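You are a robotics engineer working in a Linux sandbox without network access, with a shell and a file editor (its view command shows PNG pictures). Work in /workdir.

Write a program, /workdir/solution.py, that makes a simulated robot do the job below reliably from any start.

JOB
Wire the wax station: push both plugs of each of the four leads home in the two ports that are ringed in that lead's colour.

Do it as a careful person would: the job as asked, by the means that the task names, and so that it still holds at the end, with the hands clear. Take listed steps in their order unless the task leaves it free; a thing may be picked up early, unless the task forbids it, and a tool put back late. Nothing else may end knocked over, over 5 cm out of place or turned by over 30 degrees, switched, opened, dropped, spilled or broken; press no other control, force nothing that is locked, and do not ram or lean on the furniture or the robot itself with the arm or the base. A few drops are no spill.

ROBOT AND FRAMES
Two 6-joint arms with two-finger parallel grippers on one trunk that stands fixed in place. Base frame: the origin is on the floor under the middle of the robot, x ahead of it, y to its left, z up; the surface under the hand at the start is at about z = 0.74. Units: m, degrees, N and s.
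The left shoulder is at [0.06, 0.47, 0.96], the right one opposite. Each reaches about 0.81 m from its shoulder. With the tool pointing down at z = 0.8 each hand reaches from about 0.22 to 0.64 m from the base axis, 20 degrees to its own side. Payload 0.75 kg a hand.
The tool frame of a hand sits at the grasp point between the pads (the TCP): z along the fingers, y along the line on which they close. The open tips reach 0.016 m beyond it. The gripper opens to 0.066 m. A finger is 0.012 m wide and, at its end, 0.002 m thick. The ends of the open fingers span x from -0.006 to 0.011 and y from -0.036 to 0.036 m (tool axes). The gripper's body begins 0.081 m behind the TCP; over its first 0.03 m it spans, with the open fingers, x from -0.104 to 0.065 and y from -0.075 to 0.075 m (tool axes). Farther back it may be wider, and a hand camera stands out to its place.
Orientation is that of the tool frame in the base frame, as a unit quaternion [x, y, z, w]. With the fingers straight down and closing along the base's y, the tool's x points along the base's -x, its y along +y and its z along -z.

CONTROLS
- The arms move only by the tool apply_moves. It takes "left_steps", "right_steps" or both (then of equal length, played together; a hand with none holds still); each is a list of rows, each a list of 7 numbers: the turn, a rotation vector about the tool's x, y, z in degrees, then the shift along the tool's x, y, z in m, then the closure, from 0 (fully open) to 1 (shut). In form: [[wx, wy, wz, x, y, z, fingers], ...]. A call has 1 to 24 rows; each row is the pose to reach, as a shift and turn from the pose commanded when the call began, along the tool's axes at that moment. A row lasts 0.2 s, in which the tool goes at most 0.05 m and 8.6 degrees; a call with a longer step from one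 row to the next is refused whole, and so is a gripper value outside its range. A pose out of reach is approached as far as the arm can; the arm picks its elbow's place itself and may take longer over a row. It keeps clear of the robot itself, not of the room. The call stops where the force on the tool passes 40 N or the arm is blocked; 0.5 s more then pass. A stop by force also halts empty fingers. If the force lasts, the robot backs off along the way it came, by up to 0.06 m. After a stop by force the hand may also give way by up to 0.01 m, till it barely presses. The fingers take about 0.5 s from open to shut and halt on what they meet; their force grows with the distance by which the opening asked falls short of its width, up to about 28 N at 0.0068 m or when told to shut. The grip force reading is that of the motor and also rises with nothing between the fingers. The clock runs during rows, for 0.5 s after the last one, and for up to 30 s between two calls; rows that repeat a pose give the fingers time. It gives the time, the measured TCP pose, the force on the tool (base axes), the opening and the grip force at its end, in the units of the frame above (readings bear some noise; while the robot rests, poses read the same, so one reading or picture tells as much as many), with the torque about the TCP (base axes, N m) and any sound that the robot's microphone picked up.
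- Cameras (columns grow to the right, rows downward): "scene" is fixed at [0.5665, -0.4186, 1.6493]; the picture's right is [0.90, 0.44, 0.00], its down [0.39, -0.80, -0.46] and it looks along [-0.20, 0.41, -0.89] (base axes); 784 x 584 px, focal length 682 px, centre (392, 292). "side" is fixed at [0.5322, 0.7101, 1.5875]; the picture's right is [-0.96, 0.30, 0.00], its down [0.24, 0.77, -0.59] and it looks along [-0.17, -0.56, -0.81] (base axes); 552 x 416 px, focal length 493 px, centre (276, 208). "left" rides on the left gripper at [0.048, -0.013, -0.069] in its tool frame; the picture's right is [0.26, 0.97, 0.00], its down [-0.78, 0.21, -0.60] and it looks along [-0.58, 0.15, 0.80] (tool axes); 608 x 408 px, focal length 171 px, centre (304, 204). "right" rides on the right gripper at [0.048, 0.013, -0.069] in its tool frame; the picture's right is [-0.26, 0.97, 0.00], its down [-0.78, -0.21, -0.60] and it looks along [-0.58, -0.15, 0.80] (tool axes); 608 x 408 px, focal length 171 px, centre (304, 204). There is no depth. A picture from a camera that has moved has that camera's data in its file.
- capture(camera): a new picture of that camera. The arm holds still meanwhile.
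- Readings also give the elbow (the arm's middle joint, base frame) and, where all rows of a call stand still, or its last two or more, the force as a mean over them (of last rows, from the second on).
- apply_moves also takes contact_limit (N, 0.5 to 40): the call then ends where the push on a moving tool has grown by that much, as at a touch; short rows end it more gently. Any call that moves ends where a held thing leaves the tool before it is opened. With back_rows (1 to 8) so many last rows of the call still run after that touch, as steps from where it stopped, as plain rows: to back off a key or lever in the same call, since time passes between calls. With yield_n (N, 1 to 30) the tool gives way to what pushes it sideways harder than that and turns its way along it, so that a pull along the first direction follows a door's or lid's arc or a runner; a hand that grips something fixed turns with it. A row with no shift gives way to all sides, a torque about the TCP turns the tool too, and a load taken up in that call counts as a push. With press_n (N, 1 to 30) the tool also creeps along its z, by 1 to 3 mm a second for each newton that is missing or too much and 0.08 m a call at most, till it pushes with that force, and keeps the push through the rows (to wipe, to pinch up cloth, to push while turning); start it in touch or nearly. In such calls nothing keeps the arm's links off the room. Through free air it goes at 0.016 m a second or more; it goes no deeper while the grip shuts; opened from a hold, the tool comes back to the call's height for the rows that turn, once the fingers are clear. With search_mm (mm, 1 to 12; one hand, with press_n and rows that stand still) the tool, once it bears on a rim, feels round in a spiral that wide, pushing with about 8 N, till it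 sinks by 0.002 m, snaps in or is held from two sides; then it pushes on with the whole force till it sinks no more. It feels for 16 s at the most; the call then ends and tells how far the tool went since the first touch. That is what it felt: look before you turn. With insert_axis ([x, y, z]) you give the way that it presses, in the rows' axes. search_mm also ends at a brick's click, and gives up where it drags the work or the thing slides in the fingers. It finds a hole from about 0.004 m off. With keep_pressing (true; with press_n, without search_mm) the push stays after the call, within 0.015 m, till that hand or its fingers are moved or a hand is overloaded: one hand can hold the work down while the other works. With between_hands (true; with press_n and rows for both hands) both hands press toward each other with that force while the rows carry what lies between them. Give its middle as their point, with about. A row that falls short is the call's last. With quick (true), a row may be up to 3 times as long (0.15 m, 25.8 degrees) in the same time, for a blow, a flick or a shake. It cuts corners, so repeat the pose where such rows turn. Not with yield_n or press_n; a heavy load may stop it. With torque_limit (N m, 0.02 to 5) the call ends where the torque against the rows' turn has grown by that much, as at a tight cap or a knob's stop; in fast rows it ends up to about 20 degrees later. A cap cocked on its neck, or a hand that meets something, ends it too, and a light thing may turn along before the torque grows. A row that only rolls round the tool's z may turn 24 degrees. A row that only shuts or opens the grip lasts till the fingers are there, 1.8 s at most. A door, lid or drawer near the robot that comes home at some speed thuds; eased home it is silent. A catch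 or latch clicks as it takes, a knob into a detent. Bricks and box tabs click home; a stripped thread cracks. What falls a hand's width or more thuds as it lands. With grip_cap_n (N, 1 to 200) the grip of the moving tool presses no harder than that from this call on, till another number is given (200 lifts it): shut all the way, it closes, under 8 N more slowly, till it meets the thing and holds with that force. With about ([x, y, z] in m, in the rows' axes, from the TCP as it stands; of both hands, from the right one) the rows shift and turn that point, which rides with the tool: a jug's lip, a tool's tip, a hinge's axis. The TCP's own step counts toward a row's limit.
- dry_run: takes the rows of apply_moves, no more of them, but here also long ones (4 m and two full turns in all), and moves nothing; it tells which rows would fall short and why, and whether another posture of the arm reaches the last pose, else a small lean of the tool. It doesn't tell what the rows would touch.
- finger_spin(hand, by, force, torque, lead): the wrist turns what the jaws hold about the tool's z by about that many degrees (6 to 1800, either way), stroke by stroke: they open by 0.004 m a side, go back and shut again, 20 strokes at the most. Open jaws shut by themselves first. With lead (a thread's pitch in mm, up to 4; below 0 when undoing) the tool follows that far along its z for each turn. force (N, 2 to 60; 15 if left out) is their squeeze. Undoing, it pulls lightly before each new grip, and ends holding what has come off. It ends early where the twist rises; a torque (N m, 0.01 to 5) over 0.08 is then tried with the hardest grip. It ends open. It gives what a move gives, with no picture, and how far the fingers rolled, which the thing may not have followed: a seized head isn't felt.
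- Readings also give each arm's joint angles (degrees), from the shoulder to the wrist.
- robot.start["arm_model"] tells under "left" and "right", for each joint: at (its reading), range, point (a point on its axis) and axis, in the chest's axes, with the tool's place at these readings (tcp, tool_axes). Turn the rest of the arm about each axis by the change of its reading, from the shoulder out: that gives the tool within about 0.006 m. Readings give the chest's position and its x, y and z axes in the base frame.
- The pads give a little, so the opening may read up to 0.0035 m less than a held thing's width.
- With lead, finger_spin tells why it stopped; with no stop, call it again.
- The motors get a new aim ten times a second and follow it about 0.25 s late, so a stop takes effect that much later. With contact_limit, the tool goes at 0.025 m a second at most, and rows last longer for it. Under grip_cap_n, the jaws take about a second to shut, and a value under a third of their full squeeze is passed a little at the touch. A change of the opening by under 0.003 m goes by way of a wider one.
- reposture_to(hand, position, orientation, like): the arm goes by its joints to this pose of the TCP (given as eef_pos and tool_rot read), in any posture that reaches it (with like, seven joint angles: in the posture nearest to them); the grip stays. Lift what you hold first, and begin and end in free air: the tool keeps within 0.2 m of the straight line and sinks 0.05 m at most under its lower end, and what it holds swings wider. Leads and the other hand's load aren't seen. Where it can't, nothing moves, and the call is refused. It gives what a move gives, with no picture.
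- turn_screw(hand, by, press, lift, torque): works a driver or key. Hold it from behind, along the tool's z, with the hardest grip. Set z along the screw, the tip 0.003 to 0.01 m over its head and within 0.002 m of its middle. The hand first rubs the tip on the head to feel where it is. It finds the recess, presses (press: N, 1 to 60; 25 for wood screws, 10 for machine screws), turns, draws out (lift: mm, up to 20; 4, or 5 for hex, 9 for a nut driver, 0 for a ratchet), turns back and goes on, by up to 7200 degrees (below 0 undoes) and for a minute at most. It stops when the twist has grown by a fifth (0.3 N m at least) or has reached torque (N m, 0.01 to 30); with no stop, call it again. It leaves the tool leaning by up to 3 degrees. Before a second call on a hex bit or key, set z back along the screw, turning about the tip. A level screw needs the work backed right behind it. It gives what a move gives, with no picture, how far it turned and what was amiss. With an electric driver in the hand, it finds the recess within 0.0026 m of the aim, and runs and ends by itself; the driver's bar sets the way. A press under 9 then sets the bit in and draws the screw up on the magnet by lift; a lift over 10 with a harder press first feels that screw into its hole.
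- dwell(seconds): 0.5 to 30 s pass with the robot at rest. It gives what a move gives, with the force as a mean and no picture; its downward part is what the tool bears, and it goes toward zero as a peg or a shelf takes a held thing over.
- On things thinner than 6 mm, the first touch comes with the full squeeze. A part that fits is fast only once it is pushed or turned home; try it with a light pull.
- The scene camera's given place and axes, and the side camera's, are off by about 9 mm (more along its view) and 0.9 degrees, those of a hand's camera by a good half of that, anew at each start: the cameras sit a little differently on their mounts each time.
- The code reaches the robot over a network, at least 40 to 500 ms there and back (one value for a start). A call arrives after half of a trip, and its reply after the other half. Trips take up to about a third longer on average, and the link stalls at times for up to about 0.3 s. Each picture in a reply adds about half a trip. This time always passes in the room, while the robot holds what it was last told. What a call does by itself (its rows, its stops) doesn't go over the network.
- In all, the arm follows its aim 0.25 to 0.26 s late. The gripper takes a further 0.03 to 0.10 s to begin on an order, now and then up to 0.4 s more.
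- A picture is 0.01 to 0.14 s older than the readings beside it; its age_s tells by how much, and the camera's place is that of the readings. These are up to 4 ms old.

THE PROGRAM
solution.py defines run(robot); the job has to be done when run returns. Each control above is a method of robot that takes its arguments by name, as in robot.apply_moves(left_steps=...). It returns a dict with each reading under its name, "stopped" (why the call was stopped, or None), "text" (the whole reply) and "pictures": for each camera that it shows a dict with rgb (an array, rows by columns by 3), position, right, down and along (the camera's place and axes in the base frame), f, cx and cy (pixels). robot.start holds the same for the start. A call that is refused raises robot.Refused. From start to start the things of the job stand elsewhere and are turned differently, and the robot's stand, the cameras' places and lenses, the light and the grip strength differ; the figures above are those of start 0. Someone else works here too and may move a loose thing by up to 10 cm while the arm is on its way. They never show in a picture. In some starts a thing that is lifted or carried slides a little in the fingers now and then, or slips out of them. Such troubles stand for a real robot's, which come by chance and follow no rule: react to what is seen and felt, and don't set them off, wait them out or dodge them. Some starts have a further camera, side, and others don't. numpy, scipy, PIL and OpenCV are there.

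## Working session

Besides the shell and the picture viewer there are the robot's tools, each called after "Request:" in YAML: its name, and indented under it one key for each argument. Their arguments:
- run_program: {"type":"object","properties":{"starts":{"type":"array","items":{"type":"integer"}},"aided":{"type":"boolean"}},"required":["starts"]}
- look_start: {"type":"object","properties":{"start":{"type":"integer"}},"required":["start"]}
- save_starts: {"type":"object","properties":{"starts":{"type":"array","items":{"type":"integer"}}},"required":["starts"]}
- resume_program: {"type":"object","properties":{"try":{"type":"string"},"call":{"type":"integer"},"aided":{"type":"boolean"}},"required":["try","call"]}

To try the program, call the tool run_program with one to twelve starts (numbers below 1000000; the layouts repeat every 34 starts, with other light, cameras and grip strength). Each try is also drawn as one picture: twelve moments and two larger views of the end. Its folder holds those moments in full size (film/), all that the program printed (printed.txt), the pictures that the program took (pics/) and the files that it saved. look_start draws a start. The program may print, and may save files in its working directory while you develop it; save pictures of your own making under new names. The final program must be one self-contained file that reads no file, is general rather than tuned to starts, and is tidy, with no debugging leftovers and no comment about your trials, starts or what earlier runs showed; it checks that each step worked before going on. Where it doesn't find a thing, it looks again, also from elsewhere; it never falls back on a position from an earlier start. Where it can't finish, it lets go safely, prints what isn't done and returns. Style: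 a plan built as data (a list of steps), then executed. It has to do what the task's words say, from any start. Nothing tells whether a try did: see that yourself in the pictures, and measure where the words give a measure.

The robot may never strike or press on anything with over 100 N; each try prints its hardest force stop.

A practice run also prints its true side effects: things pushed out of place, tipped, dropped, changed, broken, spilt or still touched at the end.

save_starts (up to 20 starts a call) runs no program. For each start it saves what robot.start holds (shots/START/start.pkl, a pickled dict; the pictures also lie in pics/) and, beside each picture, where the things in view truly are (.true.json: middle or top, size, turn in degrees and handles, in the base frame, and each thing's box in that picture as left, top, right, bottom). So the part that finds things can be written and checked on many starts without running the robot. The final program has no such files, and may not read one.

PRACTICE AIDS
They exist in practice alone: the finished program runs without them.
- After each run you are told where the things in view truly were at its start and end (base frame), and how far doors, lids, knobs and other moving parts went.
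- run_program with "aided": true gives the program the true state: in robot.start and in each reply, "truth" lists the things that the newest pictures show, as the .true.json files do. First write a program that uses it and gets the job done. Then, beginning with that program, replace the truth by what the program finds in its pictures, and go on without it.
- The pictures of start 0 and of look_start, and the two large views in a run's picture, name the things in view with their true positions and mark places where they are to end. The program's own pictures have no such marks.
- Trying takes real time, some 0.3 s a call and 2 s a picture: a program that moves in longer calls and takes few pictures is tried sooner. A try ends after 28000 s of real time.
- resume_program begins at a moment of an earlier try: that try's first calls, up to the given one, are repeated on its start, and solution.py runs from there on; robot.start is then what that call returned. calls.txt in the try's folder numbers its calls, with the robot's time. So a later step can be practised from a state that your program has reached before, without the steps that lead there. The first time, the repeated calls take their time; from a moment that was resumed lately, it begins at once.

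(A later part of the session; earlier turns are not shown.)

```bash
cd /workdir && cat src/30_vision.py
```

```text
# ---------------------------------------------------------------- seeing

def sample(image, pixels):
    return ndimage.map_coordinates(image, [pixels[..., 1], pixels[..., 0]], order=1, mode="nearest")


class View:
    """A hand camera's picture, with the joint angles at which it was taken."""

    def __init__(self, arm, picture):
        self.arm, self.gap = arm, arm.gap
        self.rgb = picture["rgb"].astype(np.float32) / 255
        self.focal, self.middle = picture["f"], np.array([picture["cx"], picture["cy"]]) - 0.5
        place, turn = camera_mount(arm.side)
        axes = np.c_[picture["right"], picture["down"], picture["along"]] @ turn.T
        self.joints = inverse(arm.side, np.array(picture["position"]) - axes @ place, axes)
        hue, saturation, value = cv2.split(cv2.cvtColor(self.rgb, cv2.COLOR_RGB2HSV))
        hue = (hue + 60) % 360 - 60
        vivid = (saturation > 0.42) & (saturation * value > 0.12)
        self.masks = {colour: vivid & (hue > low) & (hue < high) for colour, (low, high) in HUES.items()}
        self.locate()

    def locate(self):
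        self.position, self.axes = camera_pose(self.arm.side, self.joints, self.arm.errors)

    def signal(self, colour, gamma=2.2):
        return self.rgb ** gamma @ np.float32(TINTS[colour])

    def project(self, points):
        local = (points - self.position) @ self.axes
        return self.middle + self.focal * local[..., :2] / np.maximum(local[..., 2:], 1e-3)

    def clear(self, fingers=(1, -1), plugs=(), margin=2):
        """Mask of the part of the picture that these fingers and plugs do not hide."""
        position, axes = self.arm.pose(self.joints)
        mask = np.zeros(self.rgb.shape[:2], np.uint8)
        mask[1:-1, 1:-1] = 1
        solids = [position + finger_points(self.gap, side) @ axes.T for side in fingers]
        solids += [points for points in (plug.points(PLUG_WHOLE) for plug in plugs)
                   if ((points - self.position) @ self.axes[:, 2]).min() > 0.01]
        for points in solids:
            cv2.fillConvexPoly(mask, cv2.convexHull(np.int32(np.round(self.project(points)))), 0)
        return cv2.erode(mask, np.ones((2 * margin + 1,) * 2, np.uint8))

    def local_rays(self, pixels):
        flat = (pixels - self.middle) / self.focal
        return np.concatenate([flat, np.ones_like(flat[..., :1])], axis=-1)


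def ellipse_through(points):
    """Middle and the matrix that maps the unit circle onto the ellipse."""
    middle, size, angle = cv2.fitEllipse(np.float32(points))
    return np.array(middle), about(Z, angle * DEG)[:2, :2] * np.array(size) / 2


def circle(count):
    angles = np.arange(count) * 2 * np.pi / count
    return np.c_[np.cos(angles), np.sin(angles)]


def ring_edges(signal, contour):
    """Sub-pixel points on the inner and outer edge of a whole ring, or None if it is no ring."""
    middle, shape = ellipse_through(contour)
    if not 4 < min(norm(shape.T)) <= max(norm(shape.T)) < 65:
        return None
    spokes, scale = circle(24) @ shape.T, np.linspace(0.25, 1.4, 47)
    profile = sample(signal, middle + spokes[:, None] * scale[:, None])
    profile -= np.median(profile[:, (scale > 0.72) & (scale < 0.9)].max(axis=1)) / 2
    on, rows = profile > 0, np.arange(len(spokes))
    if on[:, 0].any() or on[:, -1].any() or not on.any(axis=1).all():
        return None
    first, last = on.argmax(axis=1), len(scale) - 1 - on[:, ::-1].argmax(axis=1)
    inner, outer = (scale[k] + (scale[k + step] - scale[k]) * profile[rows, k]
                    / (profile[rows, k] - profile[rows, k + step]) for k, step in ((first, -1), (last, 1)))
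    edges = middle + spokes * np.array([inner, outer])[..., None]
    middle, shape = ellipse_through(edges[1])
    rough = norm((edges[1] - middle) @ np.linalg.pinv(shape).T).std()
    ratio = inner / outer
    return edges[:, ::2] if rough < 0.025 and 0.4 < np.median(ratio) < 0.7 and ratio.std() < 0.07 else None


@dataclass(eq=False)
class Sighting:
    """A ring in one picture: rays to its inner and outer edge, in the camera's axes."""
    side: int
    joints: np.ndarray
    focal: float
    colour: str
    rays: np.ndarray

    def place(self, errors):
        """Where the ring is, going by its apparent size."""
        rim = unit(self.rays[1])
        distance = 2 * RING_RADII[1] / norm(rim - np.roll(rim, len(rim) // 2, axis=0)).max()
        position, axes = camera_pose(self.side, self.joints, errors)
        return position + distance * axes @ unit(rim.mean(axis=0))


def find_rings(view):
    for colour, mask in view.masks.items():
        signal = view.signal(colour)
        contours, tree = cv2.findContours(np.uint8(mask), cv2.RETR_CCOMP, cv2.CHAIN_APPROX_NONE)
        for k, contour in enumerate(contours):
            has_hole = tree[0, k, 2] >= 0 and tree[0, k, 3] < 0
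            edges = ring_edges(signal, contour) if has_hole and len(contour) >= 24 else None
            if edges is not None:
                yield Sighting(view.arm.side, view.joints, view.focal, colour, view.local_rays(edges))


@dataclass(eq=False)
class Port:
    """A port; its state is "empty", or its plug is "pushed" (still to be inspected), "loose" or "home"."""
    colour: str
    position: np.ndarray
    axis: np.ndarray = field(default_factory=X.copy)
    sightings: list = field(default_factory=list)
    state: str = "empty"
    snapped: bool = False

    @property
    def filled(self):
        return self.state != "empty"

    def plug(self, depth=0.0):
        """A plug in line with the port, its front at this depth behind the face."""
        return Plug(self.colour, self.position + (depth - PLUG_HALF) * self.axis, frame_along(self.axis))

    def gauge(self, plug):
        """How deep a plug's front is behind the face, and how far it is off the port's axis."""
        offset = plug.centre + PLUG_HALF * plug.axes[:, 0] - self.position
        return offset @ self.axis, norm(np.cross(offset, self.axis))


class Row:
    """The row of ports, and the calibration of the arms on their rings."""

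    def __init__(self, arms):
        self.arms, self.ports, self.strays = arms, [], []
        self.table, self.inward, self.blur = 0.74, X, 0.2

    def note(self, view):
        self.strays += find_rings(view)

    def discover(self):
        """Takes the two best attested places of each colour as its ports; tells if all are found."""
        ports = []
        for colour in HUES:
            places = np.array([s.place(self.arms[s.side].errors) for s in self.strays if s.colour == colour])
            places = places.reshape(-1, 3)
            places = places[abs(places[:, 2] - self.table - PORT_HEIGHT) < 0.05]
            for _ in range(2):
                near = norm(places[:, None] - places) < 0.05
                if near.sum(axis=1).max(initial=0) < 2:
                    return False
                ports.append(Port(colour, np.median(places[near[near.sum(axis=1).argmax()]], axis=0)))
                places = places[norm(places - ports[-1].position) > 0.08]
        self.ports = sorted(ports, key=lambda port: -port.position[1])
        return True

    def free(self, colour):
        return [port for port in self.ports if port.colour == colour and not port.filled]

    def calibrate(self, reach=0.02):
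        """Fits the ports' places and the arms' errors to the edges of all rings seen."""
        for sighting in list(self.strays):
            place = sighting.place(self.arms[sighting.side].errors)
            for port in self.ports:
                if port.colour == sighting.colour and not port.filled and norm(port.position - place) < reach:
                    port.sightings.append(sighting)
                    self.strays.remove(sighting)
                    break
        owner, seen = zip(*[(k, s) for k, port in enumerate(self.ports) for s in port.sightings])
        owner, count = np.array(owner), len(self.ports)
        sides, joints, focal, rays = (np.array([getattr(s, name) for s in seen])
                                      for name in ("side", "joints", "focal", "rays"))
        spread = np.r_[np.array([1, 1.5, 1.5, 3, 3, 3]) * DEG, [0.004] * 3, [0.5 * DEG] * 3]

        def unpack(x):
            return dict(zip(self.arms, x[:24].reshape(2, 12))), x[24:-1].reshape(count, 4), x[-1]

        def row_yaw(places):
            return -np.arctan(np.polyfit(places[:, 1], places[:, 0], 1)[0])

        def misfit(x):
            errors, places, blur = unpack(x)
            origin, world = np.zeros((len(seen), 3)), np.zeros_like(rays)
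            for side in self.arms:
                own = sides == side
                origin[own], axes = camera_pose(side, joints[own], errors[side])
                world[own] = rays[own] @ transposed(axes)[:, None]
            normal = about(Z, places[owner, 3])[:, None, None, :, 0]
            centre = (places[owner, :3] - origin)[:, None, None]
            facing = (world * normal).sum(axis=-1)
            depth = (centre * normal).sum(axis=-1) / facing
            hits = world * depth[..., None] - centre
            radial = unit(hits - hits.mean(axis=2, keepdims=True))
            scale = focal[:, None, None] / depth * facing / norm(np.cross(np.cross(normal, radial), world))
            pixels = ((hits * radial).sum(axis=-1) - RING_RADII[:, None]) * abs(scale) + np.array([[blur], [-blur]])
            return np.r_[(pixels / (1 + (pixels / 0.8) ** 2) ** 0.25).ravel(), x[:24] / np.tile(spread, 2),
                         np.diff(places[:, 2]) / 0.0004, (places[:, 3] - row_yaw(places)) / DEG, blur / 0.3]

        start = np.r_[np.ravel([arm.errors for arm in self.arms.values()]),
                      np.ravel([[*port.position, heading(port.axis)] for port in self.ports]), self.blur]
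        errors, places, self.blur = unpack(least_squares(misfit, start, x_scale="jac", ftol=1e-5, max_nfev=25).x)
        for side, arm in self.arms.items():
            arm.errors = errors[side]
        for port, place in zip(self.ports, places):
            port.position, port.axis = place[:3], about(Z, place[3])[:, 0]
        self.table, self.inward = places[:, 2].mean() - PORT_HEIGHT, about(Z, row_yaw(places))[:, 0]


def barrel(*sections):
    """Points on circles round the x axis, each given by its place on the axis and its radius."""
    return np.vstack([np.c_[np.full(32, place), radius * circle(32)] for place, radius in sections])


PLUG_BODY = barrel((-PLUG_HALF, PLUG_RADIUS), (PLUG_HALF, PLUG_RADIUS))
PLUG_BOOT = barrel((-PLUG_HALF, 0.0045), (-PLUG_HALF - BOOT_LENGTH, 0.003))
PLUG_WHOLE = np.vstack([PLUG_BODY, PLUG_BOOT, barrel((PLUG_HALF + 0.014, 0.002))])


def outline(solid, pixels, count):
    """Evenly spaced points of a convex solid on its outline in a picture, with the outward normals."""
    corner = cv2.convexHull(np.float32(pixels), returnPoints=False)[:, 0]
    following = np.roll(corner, -1)
    sides = pixels[following] - pixels[corner]
    way = np.r_[0, np.cumsum(norm(sides))]
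    edge, share = np.divmod(np.interp(np.arange(count) * way[-1] / count, way, np.arange(len(way))), 1)
    edge = edge.astype(int)
    points = solid[corner[edge]] + share[:, None] * (solid[following[edge]] - solid[corner[edge]])
    return points, unit(sides[edge][:, ::-1] * [1, -1])


def depth_inside(corners, pixels):
    """How far pixels lie inside the convex hull of corners; negative outside."""
    hull = cv2.convexHull(np.float32(corners))
    return np.array([cv2.pointPolygonTest(hull, (float(u), float(v)), True) for u, v in pixels])


def trace(signal, pixels, normals, reach):
    """How far along each normal the signal falls most steeply, and by how much."""
    steps = np.arange(-reach - 2, reach + 2.1, 0.25)
    profile = sample(signal, pixels[:, None] + normals[:, None] * steps[:, None])
    fall = -ndimage.gaussian_filter1d(profile, 2.5, axis=1, order=1, mode="nearest") * 10
    beyond = np.roll(profile, -8, axis=1).clip(0)
    score = (fall - beyond) * (1 - 0.4 * (steps / reach) ** 2)
    peak = (fall >= np.roll(fall, 1, axis=1)) & (fall >= np.roll(fall, -1, axis=1)) & (abs(steps) <= reach)
    best = np.where(peak, score, -9).argmax(axis=1).clip(1, len(steps) - 2)
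    rows = np.arange(len(pixels))
    before, top, after = (fall[rows, best + k] for k in (-1, 0, 1))
    offset = steps[best] + 0.125 * np.clip((after - before) / np.maximum(2 * top - before - after, 1e-6), -1, 1)
    return offset, np.where(peak[rows, best], top - beyond[rows, best], 0)


def robust_step(x, slope, miss, trust, reach):
    """Gauss-Newton step on edge distances in pixels, for unknowns with a standard normal prior."""
    weight = trust / (1 + (miss / (0.3 * reach)) ** 2) ** 2
    return x + np.linalg.solve(slope * weight @ slope.T + np.eye(len(x)), slope * weight @ miss - x)


@dataclass(eq=False)
class Plug:
    """The middle of a plug's body, and its axes with x towards the pin."""
    colour: str
    centre: np.ndarray
    axes: np.ndarray
    fresh: bool = True

    def moved(self, position, axes):
        return Plug(self.colour, position + axes @ self.centre, axes @ self.axes)

    def seen_from(self, position, axes):
        return self.moved(-axes.T @ position, axes.T)

    def points(self, solid):
        return self.centre + solid @ self.axes.T


def fit_plug(view, guess, spread, clear, starts=((0, 0, 0, 0, 0),), reaches=(6, 4, 2.5, 2, 2)):
    """Fits a plug's outline to the clear part of a picture; gives it and the share of outline found.

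    spread is the uncertainty of the guess: along its three axes, then in turn about its y and z.
    starts are the departures from the guess, in the same terms, from which the fit is tried.
    """
    signal, spread = view.signal(guess.colour, gamma=1.4), np.array(spread)

    def place(x):
        return Plug(guess.colour, (x * spread)[:3], rot(np.r_[0, (x * spread)[3:]])).moved(guess.centre, guess.axes)

    def show(x, solid):
        return view.project(place(x).points(solid))

    def fit(x):
        for reach in reaches:
            body, boot = show(x, PLUG_BODY), show(x, PLUG_BOOT)
            (on_body, body_out), (on_boot, boot_out) = outline(PLUG_BODY, body, 64), outline(PLUG_BOOT, boot, 24)
            keep = np.r_[depth_inside(boot, show(x, on_body)) < -1.5,
                         (depth_inside(body, show(x, on_boot)) < -1.5) & (on_boot[:, 0] > PLUG_BOOT[-1, 0] + 0.001)]
            points, normals = np.r_[on_body, on_boot], np.r_[body_out, boot_out]
            keep &= sample(clear, show(x, points)) > 0
            if keep.sum() < 20:
                return -np.inf, 0.0, x
            points, normals = points[keep], normals[keep]
            offset, strength = trace(signal, show(x, points), normals, reach)
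            edges, trust = show(x, points) + offset[:, None] * normals, np.clip(strength / 0.04 - 0.5, 0, 1)
            for _ in range(3):
                pixels = show(x, points)
                miss = ((edges - pixels) * normals).sum(axis=1)
                slope = np.array([((show(x + 1e-3 * e, points) - pixels) * normals).sum(axis=1) for e in np.eye(5)])
                x = robust_step(x, slope * 1e3, miss, trust, reach)
        found = float(np.mean(trust * np.exp(-(miss / 1.2) ** 2)))
        return found - 0.004 * x @ x, found, x

    _, found, x = max((fit(np.array(start) / spread) for start in starts), key=lambda result: result[0])
    return place(x), found


def patch(along, across):
    """Points that fill a rectangle given in millimetres, on both sides of a plug's axis."""
    half = np.array(list(itertools.product(*(np.arange(a, b + 0.1, 1.5) for a, b in (along, across))))) / 1000
    return np.r_[half, half * [1, -1]]


def colour_share(view, layer, plug, points):
    """Mean of a layer of the picture over points along and beside a plug's axis, as it faces the camera."""
    axis, ray = plug.axes[..., 0], unit(plug.centre - view.position)
    side = np.cross(axis, ray)
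    cap = PLUG_RADIUS * abs((axis * ray).sum(axis=-1)) / np.maximum(norm(side), 0.3)
    along = points[:, 0] + cap[..., None] * np.clip(points[:, 0] / PLUG_HALF, -1, 1) * 0.75
    places = plug.centre[..., None, :] + along[..., None] * axis[..., None, :] + points[:, 1:] * unit(side)[..., None, :]
    return sample(layer, view.project(places)).mean(axis=-1)


PLUG_FILL = patch((-12, 12), (0.75, 5.25))[::2]
PLUG_SURROUND = [(patch((-12, 12), (7.5, 9))[::2], 0.8), (patch((16, 19), (1.5, 4.5)), 0.4),
                 (patch((-20, -15.5), (5.5, 7)), 0.3)]


def fill(view, plug):
    return colour_share(view, np.float32(view.masks[plug.colour]), plug, PLUG_FILL)


def fit_raised_plug(view, guess, clear):
    """Like fit_plug, for a plug that may rest on other leads: it first tries poses far and wide."""
    own = cv2.blur(np.float32(view.masks[guess.colour]), (3, 3))
    body = np.maximum(own, 0.6 * np.max([1 - clear, *view.masks.values()], axis=0))
    random, size = np.random.default_rng(0), np.array([0.008, 0.008, 0.008, 0.3, 0.25])
    best, results = np.array([[0, 0, 0.008, 0, 0]]), []
    for count, shrink in ((3000, 1), (1500, 0.3), (1500, 0.12)):
        x = best[np.arange(count) % len(best)] + shrink * size * random.standard_normal((count, 5))
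        x[:, 2] = np.maximum(x[:, 2], PLUG_HALF * abs(x[:, 3]) - 0.001)
        plugs = Plug(guess.colour, guess.centre + x[:, :3] @ guess.axes.T, guess.axes @ rot(np.c_[0 * x[:, 0], x[:, 3:]]))
        score = colour_share(view, body, plugs, PLUG_FILL) + 0.2 * colour_share(view, body, plugs, patch((-22, -16), (1, 1)))
        score -= sum(weight * colour_share(view, own, plugs, points) for points, weight in PLUG_SURROUND)
        order = np.argsort(-score)[:30]
        best = x[order]
    for k in order[::5]:
        start = Plug(guess.colour, plugs.centre[k], plugs.axes[k])
        results.append(fit_plug(view, start, (0.003, 0.003, 0.003, 0.12, 0.1), clear, reaches=(4, 2.5, 2)))
    return max(results, key=lambda result: result[1])


def ring_offset(view, port, clear):
    """How far a port truly lies from its reckoned place, within its face, from the arcs in view."""
    across = frame_along(port.axis)[:, 1:].T
    spokes = np.r_[circle(48), circle(48)] @ across
    radii, outward = np.repeat(RING_RADII, 48)[:, None], np.repeat([-1e-4, 1e-4], 48)[:, None]
    points = port.position + radii * spokes
    pixels = view.project(points)
    tangent = view.project(points + 1e-4 * np.cross(port.axis, spokes)) - pixels
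    normals = unit(tangent[:, ::-1] * [1, -1])
    normals *= np.sign(((view.project(points + outward * spokes) - pixels) * normals).sum(axis=1))[:, None]
    offset, strength = trace(view.signal(port.colour), pixels, normals, 4)
    trust = np.clip(strength / 0.02 - 0.5, 0, 1) * (sample(clear, pixels) > 0)
    slope = np.array([((view.project(points + 0.001 * way) - pixels) * normals).sum(axis=1) for way in across])
    x = np.zeros(2)
    for reach in (8, 5, 3, 2, 2):
        x = robust_step(x, slope, offset - x @ slope, trust, reach)
    return 0.001 * x @ across
```

```bash
cd /workdir && cat src/40_table.py src/50_planning.py
```

```text
# ---------------------------------------------------------------- the table

# Where a plug lying along x shows its colour from above, and where it does not.
PLUG_PATTERN = [(patch((-12, 12), (1.5, 4.5)), 1.0), (patch((-25, -16), (0.75, 0.75)), 0.35),
                (patch((17, 23), (1.5, 4.5)), -0.35), (patch((-12, 12), (10.5, 12)), -0.5),
                (patch((-23, -18.5), (6.5, 8)), -0.2)]


class Table:
    """What lies on the table: a map of the leads' colours from above, and the loose plugs."""
    CELL, CORNER, SHAPE = 0.0015, np.array([0.14, -0.81]), (380, 1080)

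    def __init__(self, row):
        self.row, self.plugs = row, []
        self.cover = {colour: np.zeros(self.SHAPE, np.float32) for colour in HUES}

    def read(self, layer, places):
        return sample(layer, ((places[..., :2] - self.CORNER) / self.CELL)[..., ::-1])

    def blocks(self):
        """The devices, seated plugs and the robot's stand, as (origin, axes, low corner, high corner)."""
        ports = self.row.ports
        blocks = [(np.zeros(3), np.eye(3), (-0.3, -0.8, 0.7), (0.175, 0.8, 0.833))]
        blocks += [(shoulder(side), np.eye(3), (-width, -width, -0.2), (width, width, top))
                   for side in NAMES for width, top in ((0.118, -0.105), (0.07, 0.08))]
        if not ports:
            return blocks + [(np.zeros(3), np.eye(3), (0.46, -0.8, 0.7), (0.8, 0.8, 0.92))]
        for port in ports:
            place = port.position, frame_along(port.axis)
            blocks.append((*place, (0, -0.049, -0.1), (0.12, 0.049, 0.042)))
            if min(norm(port.position - end.position) for end in (ports[0], ports[-1])) < 0.08:
                blocks.append((*place, (0.014, -0.04, -0.1), (0.12, 0.04, 0.125)))
            if port.filled:
                blocks.append((*place, (-0.05, -0.008, -0.012), (0, 0.008, 0.008)))
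        return blocks

    def clearance(self, points):
        """Least distance of each set of points from all that stands fixed, the table aside."""
        least = np.inf
        for origin, axes, low, high in self.blocks():
            local = (points - origin) @ axes
            beyond = np.maximum(low - local, local - high)
            least = np.minimum(least, (norm(beyond.clip(0)) + beyond.max(axis=-1).clip(max=0)).min(axis=-1))
        return least

    def study(self, view):
        """Brings the map and the list of loose plugs up to date where the picture shows the table."""
        level = self.row.table + PLUG_RADIUS
        cells = self.CORNER + self.CELL * np.moveaxis(np.indices(self.SHAPE), 0, -1)
        near = norm(cells - view.position[:2]) < 1.1 * (view.position[2] - level)
        points = np.c_[cells[near], np.full(near.sum(), level)]
        clear = view.clear(plugs=[port.plug() for port in self.row.ports if port.filled])
        pixels = view.project(points)
        shown = (sample(clear, pixels) > 0) & (self.clearance(points[:, None]) > 0)
        seen = np.zeros(self.SHAPE, bool)
        seen[near] = shown
        for colour, mask in view.masks.items():
            self.cover[colour][seen] = sample(np.float32(mask), pixels[shown])
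        found = [plug for colour in HUES for plug in self.find_plugs(view, clear, colour, seen)]
        kept = [plug for plug in self.plugs
                if not sample(clear, view.project(plug.points(PLUG_WHOLE))).all()
                or not self.read(np.float32(near), plug.points(PLUG_WHOLE)).all()]
        self.plugs = []
        for plug in found + kept:
            same = [other for other in self.plugs if other.colour == plug.colour]
            apart = all(norm(other.centre - plug.centre) > (0.04 if plug in kept else 0.012) for other in same)
            if apart and len(same) < len(self.row.free(plug.colour)):
                self.plugs.append(plug)

    def find_plugs(self, view, clear, colour, seen):
        """Plugs of one colour in the part of the map just seen, the surest first."""
        own = self.cover[colour] * seen
        body = np.maximum(own, 0.7 * np.max(list(self.cover.values()), axis=0))
        thick = (cv2.blur(own, (7, 7)) > 0.72)
        labels, count = ndimage.label(thick)
        turns = about(Z, np.arange(36) * 10 * DEG)
        nudges = np.array(list(itertools.product(np.arange(-9, 10, 1.5) / 1000, repeat=2)))
        found = []
        for cell in ndimage.center_of_mass(thick, labels, range(1, count + 1)):
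            middles = self.CORNER + self.CELL * np.array(cell) + nudges
            score = sum(weight * self.read(body if weight > 0 else own,
                                           middles[:, None, None] + points @ transposed(turns[:, :2, :2])).mean(axis=-1)
                        for points, weight in PLUG_PATTERN)
            where, turn = np.unravel_index(score.argmax(), score.shape)
            if score.max() > 0.85:
                guess = Plug(colour, np.r_[middles[where], self.row.table + PLUG_RADIUS], turns[turn])
                plug, share = fit_plug(view, guess, (0.003, 0.003, 0.002, 0.06, 0.12), clear, reaches=(3, 2, 2))
                if share > 0.4:
                    found.append((share + score.max(), plug))
        return [plug for _, plug in sorted(found, key=lambda pair: -pair[0])]

    def crowding(self, plug, points, own_from=0.0):
        """Share of these points, in a plug's own axes, on which leads lie; its own only so far out."""
        turn = frame_along(plug.axes[..., 0])[..., :2, :2]
        places = plug.centre[..., None, :2] + points @ transposed(turn)
        layers = [self.read(layer, places) * ((abs(points[:, 1]) >= own_from) | (colour != plug.colour))
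                  for colour, layer in self.cover.items()]
        return np.max(layers, axis=0).mean(axis=-1)


# ---------------------------------------------------------------- choosing grips, postures and routes

HOVER, ARRIVAL = 0.032, 0.03
LEAD_LENGTH, SLACK_SPAN, TOW = 0.49, 0.42, 0.14
DETOUR = 1.5


@dataclass(eq=False)
class Grip:
    """A way of taking a plug: how it then lies in the tool frame, and how the hand comes down on it."""
    hold: Plug
    roll: float
    gap: float
    press: float
    footprint: np.ndarray
    firm: bool
    cost: float


def make_grip(firm, tilt, roll, along, gap, floor=0.0):
    """Grip with the fingertips at floor over the table; given in degrees and millimetres.

    A negative tilt turns the hand round. Only a firm grip, which leans well forward, can seat a plug.
    """
    axes = attitude(np.pi * (tilt < 0), abs(tilt) * DEG)
    position = along / 1000 * X - axes @ [0.001, 0, 0.0125]
    fingers = np.vstack([finger_points(2 * PLUG_RADIUS, side) for side in (1, -1)])
    lowest = ((position + fingers @ axes.T) @ about(X, roll * DEG)[2]).min()
    position[2] += (floor / 1000 - PLUG_RADIUS - lowest) / np.cos(roll * DEG)
    middle = along - 0.12 * tilt
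    cost = abs(roll) / 30 + abs(along) / 20 + (24 - gap) / 15 + floor / 10
    cost += (30 - tilt) / 25 if firm else DETOUR + 0.1 * (tilt < 0)
    return Grip(Plug("", np.zeros(3), np.eye(3)).seen_from(position, axes), roll * DEG, gap / 1000,
                0.0 if floor else 0.0025, patch((middle - 7.5, middle + 7.5), (0.75, 8 if floor else gap / 2 + 3.5)),
                firm, cost)


GRIPS = sorted((make_grip(*choice) for choice in itertools.chain(
    itertools.product([True], (30, 22), (0, 8, -8, 15, -15), (0, 3, -3), (24, 19)),
    itertools.product([False], (5, -5, 25, -25), (0, 12, -12, 24, -24), (0, 8, -8, -19), [19]),
    itertools.product([False], (5, -5), [0], (0, 8, -8), [19], [4.5]))), key=lambda grip: grip.cost)
BEST_GRIP = GRIPS[0]


@dataclass(eq=False)
class Move:
    """Which arm takes a plug, and how. With a roll it seats the plug; without, it lays it down handier.

    On the way it tows the tail, if one is given: the lead's other plug, which cannot be taken where it is.
    """
    cost: float
    plug: Plug
    port: Port
    arm: Arm
    grip: Grip
    roll: float = None
    tail: Plug = None


def tool_pose(plug, hold, roll=0.0, height=0.0):
    """Pose of the tool that holds a level plug in its place, rolled about it and raised off it."""
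    turn = frame_along(plug.axes[..., 0]) @ about(X, roll)
    axes = turn @ hold.axes.T
    return plug.centre + height * turn[..., 2] - axes @ hold.centre, axes


def strain(arm, *poses):
    """Cost of taking up these poses: nothing at ease, 1 at the ends of the joints' ranges."""
    margin = np.min([joint_margin(arm.solve(*pose)) for pose in poses], axis=0)
    return np.where(margin > 0, (1 - margin / (16 * DEG)).clip(0), np.inf)


def posed(points, position, axes):
    return position[..., None, :] + points @ transposed(axes)


def squeeze(table, gap, *poses, ample=0.008):
    """Cost of the hand's nearness to fixed things in these poses."""
    room = np.min([table.clearance(posed(hand_points(gap), *pose)) for pose in poses], axis=0)
    return np.where(room > 0, (1 - room / ample).clip(0), np.inf)


def seating(table, arm, port, hold, rolls=np.arange(-40, 41, 5) * DEG):
    """Cost and roll of the best way for an arm to seat a plug that it holds so."""
    poses = [tool_pose(port.plug(depth), hold, rolls, height) for depth, height in ((0, 0), (-ARRIVAL, 0), (0, HOVER))]
    costs = strain(arm, *poses) + squeeze(table, OPEN_GAP, *poses, ample=0.005) + 0.5 * (rolls / (40 * DEG)) ** 2
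    return costs.min(), rolls[costs.argmin()]


def boxed_in(table, plug):
    """Whether a plug lies too near fixed things for a firm grip."""
    return squeeze(table, OPEN_GAP, tool_pose(plug, BEST_GRIP.hold, np.array([-15, 0, 15]) * DEG)).min() > 0.6


def best_move(table, plug, port, tries):
    """The cheapest way to get a plug into its port or on its way there; what was tried before costs more."""
    seats, best = {}, Move(np.inf, plug, port, None, None)
    for grip in GRIPS:
        if grip.cost >= best.cost:
            break
        poses = [tool_pose(plug, grip.hold, grip.roll, height) for height in (0, HOVER)]
        crowd = table.crowding(plug, grip.footprint, own_from=0.0095)
        base = grip.cost + 0.7 * tries[port, grip] + min(25 * crowd, 1.5) + 5 * crowd
        if base < best.cost:
            base += 1.5 * squeeze(table, grip.gap, *poses)
        for arm in table.row.arms.values() if base < best.cost else ():
            cost, roll = base + strain(arm, *poses), None
            options = [(cost + DETOUR * grip.firm + 0.8 * tries[port, "lay"], None)]
            if grip.firm and cost < best.cost:
                key = arm, grip.hold.axes.tobytes()
                seats[key] = seats.get(key) or seating(table, arm, port, grip.hold)
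                options.append((cost + seats[key][0] + 0.8 * tries[port, "seat"], seats[key][1]))
            cost, roll = min(options, key=lambda option: option[0])
            if cost < best.cost:
                best = Move(cost, plug, port, arm, grip, roll)
    return best


def best_spot(table, move):
    """A free place to lay the held plug, from which it can be taken firmly and seated."""
    row, hold = table.row, move.arm.hold
    now = hold.moved(*move.arm.pose())
    grid = np.array(list(itertools.product(np.arange(0.26, move.port.position[0] - 0.07, 0.02),
                                           np.arange(-0.5, 0.51, 0.02), np.arange(-90, 91, 30) * DEG)))
    spots = Plug(move.port.colour, np.c_[grid[:, :2], np.full(len(grid), row.table + PLUG_RADIUS)],
                 about(Z, grid[:, 2]))
    laying, taking = ([tool_pose(spots, held, 0.0, height) for height in (0, HOVER)] for held in (hold, BEST_GRIP.hold))
    costs = strain(move.arm, *laying) + 3 * norm(spots.centre - now.centre) + 0.5 * norm(spots.axes[..., 0] - now.axes[:, 0])
    costs += np.min([seating(table, arm, move.port, BEST_GRIP.hold)[0] + strain(arm, *taking)
                     for arm in row.arms.values()], axis=0)
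    costs += 20 * table.crowding(spots, patch((-30, 33), (0.75, 22))[::5])
    anchors = [port.plug().centre for port in row.ports if port.colour == spots.colour and port.filled]
    anchors += [plug.centre for plug in table.plugs if plug.colour == spots.colour]
    for anchor in anchors:
        costs += 15 * (norm(spots.centre - anchor) + 0.1 * norm(unit(spots.centre - anchor) - spots.axes[..., 0])
                       - SLACK_SPAN).clip(0)
    for k in np.argsort(costs)[:np.isfinite(costs).sum()]:
        poses = [(positions[k], axes[k]) for positions, axes in laying + taking]
        if squeeze(table, OPEN_GAP, *poses, ample=0.012) == 0:
            return Plug(spots.colour, spots.centre[k], spots.axes[k])
    raise Setback("there is no free place to lay the plug")


def towing_pose(table, arm, tail):
    """Where to take the held plug, so that its lead draws the plug at its tail out into the open."""
    now = arm.hold.moved(*arm.pose())
    grid = np.array(list(itertools.product(np.arange(0.26, 0.45, 0.03), np.arange(-0.6, 0.61, 0.02),
                                           table.row.table + np.arange(0.07, 0.3, 0.05), np.arange(-90, 91, 45) * DEG)))
    pull = grid[:, :3] - tail.centre
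    towed = tail.centre + unit(pull * [1, 1, 0]) * (norm(pull) - LEAD_LENGTH).clip(0)[:, None]
    positions, axes = tool_pose(Plug(tail.colour, grid[:, :3], about(Z, grid[:, 3])), arm.hold)
    middle = table.row.ports[0].position[0] - 0.15
    costs = (strain(arm, (positions, axes)) + 30 * abs(norm(pull) - LEAD_LENGTH - TOW) + 20 * abs(towed[:, 0] - middle)
             + 4 * grid[:, 2] + 2 * norm(grid[:, :3] - now.centre) + 0.3 * abs(grid[:, 3] - heading(now.axes[:, 0])))
    return positions[costs.argmin()], axes[costs.argmin()]


def viewpoint(table, arm, target, distance):
    """Cost and pose of the best way for a hand's camera to look down on the target, past the fingers."""
    tilt, roll, farther = np.array(list(itertools.product(np.arange(-15, 36, 10) * DEG, np.arange(-40, 41, 10) * DEG,
                                                          (0, 0.05, 0.1)))).T
    axes, ray = attitude(0.0, tilt, roll), about(Y, -8 * DEG)[:, 2]
    positions = target - apply(axes, camera_mount(arm.side)[0] + (distance + farther[:, None]) * ray)
    costs = (strain(arm, (positions, axes)) + squeeze(table, OPEN_GAP, (positions, axes), ample=0.03) * 3
             + 5 * (1 + (axes @ ray)[:, 2]) + 4 * farther)
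    return costs.min(), positions[costs.argmin()], axes[costs.argmin()]


def route(table, arm, goal, gap):
    """A joint path to the goal that arches over the leads and keeps the hand off all fixed things."""
    points = hand_points(gap) if arm.hold is None else np.r_[hand_points(gap), arm.hold.points(PLUG_WHOLE[::4])]
    phase = np.linspace(0, np.pi, 33)[:, None]
    share, arch = (1 - np.cos(phase)) / 2, np.sin(phase)
    swing = arm.joints + share * (goal - arm.joints)
    curve, axes = arm.pose(swing)
    line = curve[0] + share * (curve[-1] - curve[0])
    best, best_slack = None, -0.008
    for (up, back), base, solved in itertools.product(
            ((0, 0), (0.02, 0), (0.04, 0), (0.06, 0.03), (0.1, 0), (0.1, 0.06), (0.16, 0.1)), (line, curve), (6, 3)):
        path = np.c_[arm.solve(base + arch * (up * Z - back * table.row.inward), axes)[:, :solved], swing[:, solved:]]
        margins = joint_margin(path)
        if margins.min() < min(margins[0], margins[-1], 0) - 3 * DEG or abs(np.diff(path, axis=0)).max() > 25 * DEG:
            continue
        positions, turns = arm.pose(path)
        hands = posed(points, positions, turns)
        room = np.array([table.clearance(hands), hands[..., 2].min(axis=-1) - table.row.table - 0.045])
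        needed = np.minimum(*(room[:, [end]] + 0.35 * norm(positions - positions[end]) for end in (0, -1)))
        slack = (room - needed.clip(max=0.015)).min()
        if slack > -0.002:
            return path
        if slack > best_slack:
            best, best_slack = path, slack
    if best is None:
        raise Setback(f"the {arm.name} arm has no clear way")
    return best
```

```bash
cd /workdir && cat src/60_job.py
```

```text
# ---------------------------------------------------------------- the job

# Poses of the left hand from which the rings are sighted, mirrored for the right: x, y, z, yaw, tilt.
PARK = (0.32, 0.45, 1.02, 0, 0)
SURVEYS = [
    [(0.44, 0.40, 0.97, 0, 25), (0.36, 0.22, 0.92, 0, 40), (0.36, 0.13, 0.83, 90, 40), (0.36, 0.05, 0.92, 90, 5),
     (0.44, -0.03, 0.97, 0, 40), (0.36, 0.05, 0.87, -90, 5), (0.43, 0.13, 0.92, 0, 25), PARK],
    [(0.40, y, 0.90, 10, 22) for y in (0.48, 0.36, 0.24, 0.12, 0.02)] + [PARK],
    [(0.38, y, 0.87, -40, 20) for y in (0.55, 0.42, 0.30, 0.18, 0.06)] + [PARK]]
# Places (x, y) looked at in search of plugs, and the camera's distance from them.
SEARCHES = [([(0.30, 0.42), (0.44, 0.42), (0.44, 0.14), (0.30, 0.14)], 0.26),
            ([(0.36, 0.58), (0.24, 0.30), (0.48, 0.30), (0.38, 0.20), (0.48, 0.06), (0.24, 0.06)], 0.19)]
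# Shifts across the port (left, up) at which the pin is offered to it, and the forces of a push.
NUDGES = np.array([(0, 0), (0, 0), (0, 0.0015), (0, -0.0015), (0.0015, 0), (-0.0015, 0)])
FORCES = (4, 8, 12, 16, 20, 24, 28, 32, 36, 36)
# How far short of the face a plug may seem and yet be home, if it was heard to snap in and if not.
HOME_GAP = {True: 0.0025, False: 0.0008}
HOPELESS = 5.0
MOST_TRIES, MOST_TOWS, MOST_PLANS = 8, 3, 150


def departures(*sizes):
    """Starts for fit_plug: the guess itself, and both ways by each size in its own direction."""
    return np.r_[np.zeros((1, 5)), [way * row for row in np.diag(sizes) if row.any() for way in (1, -1)]]


class Job:
    """Builds plans, as lists of (step, arguments...), from what is known so far, and carries them out."""

    def __init__(self, robot):
        self.robot = robot
        self.arms = {side: Arm(robot, side) for side in NAMES}
        self.row = Row(self.arms)
        self.table = Table(self.row)
        self.views, self.tries, self.busy = [], Counter(), 1

    # ---- plans

    def next_plan(self):
        """The next list of steps; empty once all is done, or nothing more can be."""
        ports = self.row.ports
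        if not ports:
            return self.plan_survey()
        move = min(self.moves(), key=lambda move: move.cost, default=None)
        if move is not None:
            return self.plan_move(move) if move.plug.fresh else [(self.review, move.plug)]
        return self.plan_search() or [(self.inspect, port) for port in ports[::self.busy] if port.state == "pushed"]

    def plan_survey(self):
        self.tries["survey"] += 1
        if self.tries["survey"] > len(SURVEYS):
            return []
        poses = SURVEYS[self.tries["survey"] - 1]
        sightings = [(self.sight, arm, pose) for arm in self.arms.values() for pose in poses]
        return sightings + [(self.calibrate,)] + self.search_steps(*SEARCHES[0])

    def plan_search(self):
        if not self.missing() or self.tries["search"] >= 2 * len(SEARCHES):
            return []
        self.tries["search"] += 1
        return self.search_steps(*SEARCHES[(self.tries["search"] - 1) % len(SEARCHES)])

    def search_steps(self, places, distance):
        return [(self.search, x, side * y, distance) for side in (self.busy, -self.busy) for x, y in places]

    def plan_move(self, move):
        take = [(self.begin, move), (self.hover, move), (self.grasp, move)]
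        finish = [(self.let_go, move.arm), (self.inspect, move.port, move)]
        if move.port.filled and move.tail is None and self.tries[move.port, "press"] % 3:
            return take + [(self.press, move, move.port)] + finish
        take += [(self.draw_out if move.port.filled else self.lift, move)]
        if move.tail is not None:
            take += [(self.tow, move)]
        if move.roll is None:
            return take + [(self.lay_down, move), (self.let_go, move.arm)]
        return take + [(self.seat, move)] + finish

    def moves(self):
        """The best move for each plug that needs one; cheaper for those that should not wait."""
        for colour in HUES:
            plugs = sorted((plug for plug in self.table.plugs if plug.colour == colour), key=lambda p: -p.centre[1])
            ports = self.row.free(colour)
            if len(plugs) == 1:
                ports.sort(key=lambda port: norm(port.position - plugs[0].centre - 0.25 * plugs[0].axes[:, 0]))
            moves = [best_move(self.table, plug, port, self.tries) for plug, port in zip(plugs, ports)]
            stuck = [move.plug for move in moves if self.tries[colour, "tow"] < MOST_TOWS
                     and (boxed_in(self.table, move.plug) or move.cost > HOPELESS)]
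            for move in moves:
                other = next((plug for plug in plugs if plug is not move.plug), None)
                move.cost += (0.4 * (not move.plug.fresh) + 0.2 * (move.arm is not self.arms[self.busy])
                              - 0.8 * (len(ports) == 1)
                              + 8 * self.table.crowding(move.plug, patch((6, 27), (0.75, 6)), own_from=0.01))
                if other in stuck:
                    move.tail, move.cost = other, move.cost - 3
                elif other is not None:
                    move.cost += 8 * max(norm(move.port.position - other.centre) - SLACK_SPAN, 0)
                if (move.port.position - move.plug.centre) @ move.port.axis < 0.09 and move.plug not in stuck:
                    move.cost -= 2
            for port in self.row.ports:
                if port.colour == colour and (port.state == "loose" or port.filled and stuck):
                    moves.append(replace(self.port_move(port), tail=stuck[0] if stuck else None, cost=HOPELESS))
            yield from (move for move in moves if np.isfinite(move.cost) and self.tries[move.port] < MOST_TRIES)

    def port_move(self, port):
        """The best way to take hold of the plug in a port."""
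        (cost, roll), arm = min(((seating(self.table, arm, port, BEST_GRIP.hold), arm) for arm in self.arms.values()),
                                key=lambda pair: pair[0][0])
        return Move(cost, port.plug(), port, arm, replace(BEST_GRIP, roll=roll, press=0.0), roll)

    def missing(self):
        return any(sum(plug.colour == port.colour for plug in self.table.plugs) < len(self.row.free(port.colour))
                   for port in self.row.ports if not port.filled and self.tries[port] < MOST_TRIES)

    def execute(self, plan):
        """Runs the steps in turn; after a setback it frees the hands and leaves the rest."""
        for step, *arguments in plan:
            try:
                step(*arguments)
            except (Setback, self.robot.Refused) as reason:
                print(f"Step '{step.__name__}' failed: {reason}.")
                if step != self.sight and step != self.search:
                    return self.recover(arguments)

    def recover(self, arguments):
        for move in arguments:
            if isinstance(move, Move) and move.arm.closure > 0.9:
                if move.arm.hold is not None and move.arm.gap > 0.003:
                    self.execute([(self.lay_down_anyhow, move.arm, move.port)])
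                self.execute([(self.let_go, move.arm)])

    # ---- moving and looking

    def station(self, arm, pose):
        x, y, z, yaw, tilt = pose
        return np.array([x, arm.side * y, z]), attitude(arm.side * yaw * DEG, tilt * DEG)

    def travel(self, arm, position, axes, gap=None):
        goal = arm.solve(position, axes)
        if not np.isfinite(goal).all():
            raise Setback(f"out of the {arm.name} arm's reach")
        arm.follow(route(self.table, arm, goal, max(arm.gap, gap or 0))[1:], gap)

    def park(self, arm):
        position, axes = self.station(arm, PARK)
        if norm(arm.pose()[0] - position) > 0.05:
            self.travel(arm, position, axes)

    def go(self, arm, position, axes, gap=None):
        """Takes a hand to a pose, with the other one out of its way."""
        self.park(self.arms[-arm.side])
        self.busy = arm.side
        self.travel(arm, position, axes, gap)

    def look(self, arm):
        view = arm.look()
        self.row.note(view)
        return view

    def sight(self, arm, pose):
        self.go(arm, *self.station(arm, pose), gap=0.0)
        self.views.append(self.look(arm))

    def calibrate(self):
        if not self.row.discover():
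            raise Setback("not all rings are in sight")
        self.row.calibrate(reach=0.06)
        self.row.calibrate()
        for view in self.views:
            view.locate()
            self.table.study(view)

    def look_down(self, target, distance):
        options = [(*viewpoint(self.table, arm, target, distance), arm) for arm in self.arms.values()]
        cost, position, axes, arm = min(options, key=lambda option: option[0] + 0.5 * (option[3].side != self.busy))
        if not np.isfinite(cost):
            raise Setback("no hand can look there")
        self.go(arm, position, axes, gap=OPEN_GAP)
        self.table.study(self.look(arm))

    def search(self, x, y, distance):
        if self.missing():
            self.look_down(np.array([x, y, self.row.table]), distance)

    def review(self, plug):
        """Sees afresh how a plug lies, and what lies round it."""
        self.table.plugs.remove(plug)
        self.look_down(plug.centre, 0.19)

    # ---- handling a plug

    def begin(self, move):
        """Counts the try, and marks all that it may disturb to be seen again."""
        port, kind = move.port, "lay" if move.roll is None else "seat"
        print(f"{port.colour.capitalize()} plug, {move.arm.name} hand: {kind} it.")
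        self.tries.update([port, (port, kind), (port, move.grip)])
        self.tries["search"] = 0
        for plug in self.table.plugs:
            plug.fresh = False
        for other in self.row.ports:
            other.state = "pushed" if other.state == "home" else other.state
        self.row.calibrate()

    def hover(self, move):
        """Stops just over the plug and sees exactly how it lies."""
        arm, grip = move.arm, move.grip
        self.go(arm, *tool_pose(move.plug, grip.hold, grip.roll, HOVER), gap=grip.gap)
        view = self.look(arm)
        plug, share = fit_plug(view, move.plug, (0.004, 0.004, 0.0015, 0.06, 0.12), view.clear(),
                               departures(0.006, 0.005, 0, 0, 0))
        if share < 0.45 or norm(plug.centre - move.plug.centre) > 0.012:
            raise Setback("the plug is not where it was")
        self.table.plugs = [other for other in self.table.plugs if other is not move.plug]
        move.plug = plug

    def grasp(self, move):
        arm, grip = move.arm, move.grip
        press = np.clip(grip.press + self.row.table + PLUG_RADIUS - move.plug.centre[2], 0, grip.press)
        above, on = (tool_pose(move.plug, grip.hold, grip.roll, height) for height in (0.015, -press))
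        down = unit(on[0] - above[0])
        arm.settle(*above, down, within=0.0012)
        arm.advance(*on, down, rows=3)
        arm.grip(0.0)
        if not (0.0095 < arm.gap < 0.0135 if move.roll is not None else arm.gap > 0.003):
            self.table.plugs.append(replace(move.plug, fresh=False))
            raise Setback("the fingers did not close on the plug alone")
        arm.hold = Plug(move.plug.colour, move.plug.seen_from(*arm.pose()).centre * [1, 0, 1], grip.hold.axes)

    def lift(self, move):
        """Draws the plug back from under whatever lies on its nose, and up."""
        back = -0.012 * move.plug.axes[:, 0]
        tight = squeeze(self.table, move.arm.gap, (move.arm.pose()[0] + back + HOVER / 2 * Z, move.arm.pose()[1]))
        move.arm.rise(HOVER, 0.0 if tight else back)
        if move.arm.gap < 0.003:
            raise Setback("the plug slipped out")

    def tow(self, move):
        self.tries[move.port.colour, "tow"] += 1
        self.go(move.arm, *towing_pose(self.table, move.arm, move.tail))
        move.tail.centre = move.tail.centre + TOW * unit((move.arm.pose()[0] - move.tail.centre) * [1, 1, 0])

    def lay_down(self, move):
        arm, spot = move.arm, best_spot(self.table, move)
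        self.go(arm, *tool_pose(spot, arm.hold, 0.0, HOVER))
        arm.advance(*tool_pose(spot, arm.hold), -Z, rows=4)
        self.table.plugs.append(replace(spot, fresh=False))

    def lay_down_anyhow(self, arm, port):
        self.lay_down(Move(0.0, None, port, arm, None))

    def let_go(self, arm):
        arm.hold = None
        arm.relax()
        arm.grip(OPEN_GAP)
        arm.rise(HOVER)

    def find_held(self, arm, view):
        """Sees how the plug really lies between the fingers."""
        plug, share = fit_plug(view, arm.hold.moved(*arm.pose()), (0.003, 0.0005, 0.0018, 0.12, 0.04),
                               view.clear(fingers=(-arm.side,)), departures(0.005, 0, 0.003, 10 * DEG, 0))
        if share < 0.4 or arm.gap < 0.008:
            raise Setback("the plug does not lie well in the fingers")
        arm.hold = plug.seen_from(*arm.pose())
        return plug

    def find_port(self, port, view, plug):
        """The port as this picture shows it, beside the plug."""
        return replace(port, position=port.position + ring_offset(view, port, view.clear(plugs=[plug])))

    def seat(self, move):
        """Lines the pin up with the port by sight and presses it in; after a miss it tries a little aside."""
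        arm = move.arm
        for nudge in NUDGES:
            self.go(arm, *tool_pose(move.port.plug(-ARRIVAL), arm.hold, move.roll))
            view = self.look(arm)
            target = self.find_port(move.port, view, self.find_held(arm, view))
            target.position = target.position + frame_along(target.axis)[:, 1:] @ nudge
            if squeeze(self.table, arm.gap, tool_pose(move.port.plug(), arm.hold, move.roll)) > 1:
                raise Setback("the plug has slid too far back in the fingers")
            self.offer(move, target)
            if self.press(move, target):
                return
            self.draw_out(move)
        raise Setback("the plug does not go in")

    def offer(self, move, target):
        """Brings the tip of the pin to the port's mouth in short steps, starting over if it strays."""
        arm = move.arm
        poses = [tool_pose(target.plug(-PINS[target.colour] - short), arm.hold, move.roll)
                 for short in (0.012, 0.009, 0.006, 0.003, 0.0)]
        for _ in range(3):
            arm.settle(*poses[0], target.axis, within=0.0015)
            for pose in poses[1:-1]:
                arm.creep(*pose, target.axis)
            if target.gauge(arm.hold.moved(*arm.pose()))[1] < 0.0012:
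                break
        arm.advance(*poses[-1], target.axis)

    def press(self, move, target):
        """Presses harder and harder till the plug snaps home. Tells whether the pin is in the port."""
        arm, port, pin = move.arm, move.port, PINS[target.colour]
        arm.heard = ""
        depth, _ = target.gauge(arm.hold.moved(*arm.pose()))
        for force in FORCES:
            arm.advance(*tool_pose(target.plug(depth), arm.hold, move.roll), target.axis, force)
            depth, astray = target.gauge(arm.hold.moved(*arm.pose()))
            if "snap" in arm.heard:
                arm.advance(*tool_pose(target.plug(depth), arm.hold, move.roll), target.axis, force)
                break
            if not port.filled and (astray > 0.0045 or force > 10 and depth < 0.00012 * force - pin):
                return False
            if depth > 0.005:
                break
        port.state, port.snapped = "pushed", "snap" in arm.heard
        self.tries[port, "press"] += 1
        return True

    def draw_out(self, move):
        """Draws the pin straight out of the port, or off the face."""
        arm, port = move.arm, move.port
        port.snapped = False
        for force in (0, 0, 6, 12, 18, 18, 18, 18):
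            if port.gauge(arm.hold.moved(*arm.pose()))[0] < -PINS[port.colour] - 0.003 or arm.gap < 0.003:
                port.state = "empty"
                return
            arm.advance(arm.pose()[0] - 0.007 * port.axis, arm.pose()[1], -port.axis, force)
        arm.hold, port.state = None, "pushed"
        raise Setback("the plug sticks in the port")

    def inspect(self, port, just_left=None):
        """Sees from above whether a port's plug is home."""
        move = just_left or self.port_move(port)
        if not just_left:
            self.go(move.arm, *tool_pose(move.plug, move.grip.hold, move.roll, HOVER), gap=OPEN_GAP)
        view = move.arm.look()
        seen = self.find_port(port, view, port.plug())
        plug, share = fit_plug(view, seen.plug(-0.001), (0.004, 0.0005, 0.0004, 0.03, 0.03), view.clear(),
                               departures(0.005, 0, 0, 0, 0))
        port.state = "empty" if share < 0.35 else "home" if -seen.gauge(plug)[0] < HOME_GAP[port.snapped] else "loose"
        if port.state != "home":
            raise Setback(f"a {port.colour} port is {port.state}")

    def report(self):
        undone = [port for port in self.row.ports if port.state != "home"]
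        if not self.row.ports:
            print("Not done: the ports were not found, so no lead is wired.")
        elif not undone:
            print("Done: all eight plugs are home.")
        for port in undone:
            print(f"Not done: no plug is seen home in the {port.colour} port at y = {port.position[1]:.2f} m.")


def run(robot):
    job = Job(robot)
    for _ in range(MOST_PLANS):
        plan = job.next_plan()
        if not plan:
            break
        job.execute(plan)
    for arm in job.arms.values():
        job.execute([(job.park, arm)])
    job.report()
```

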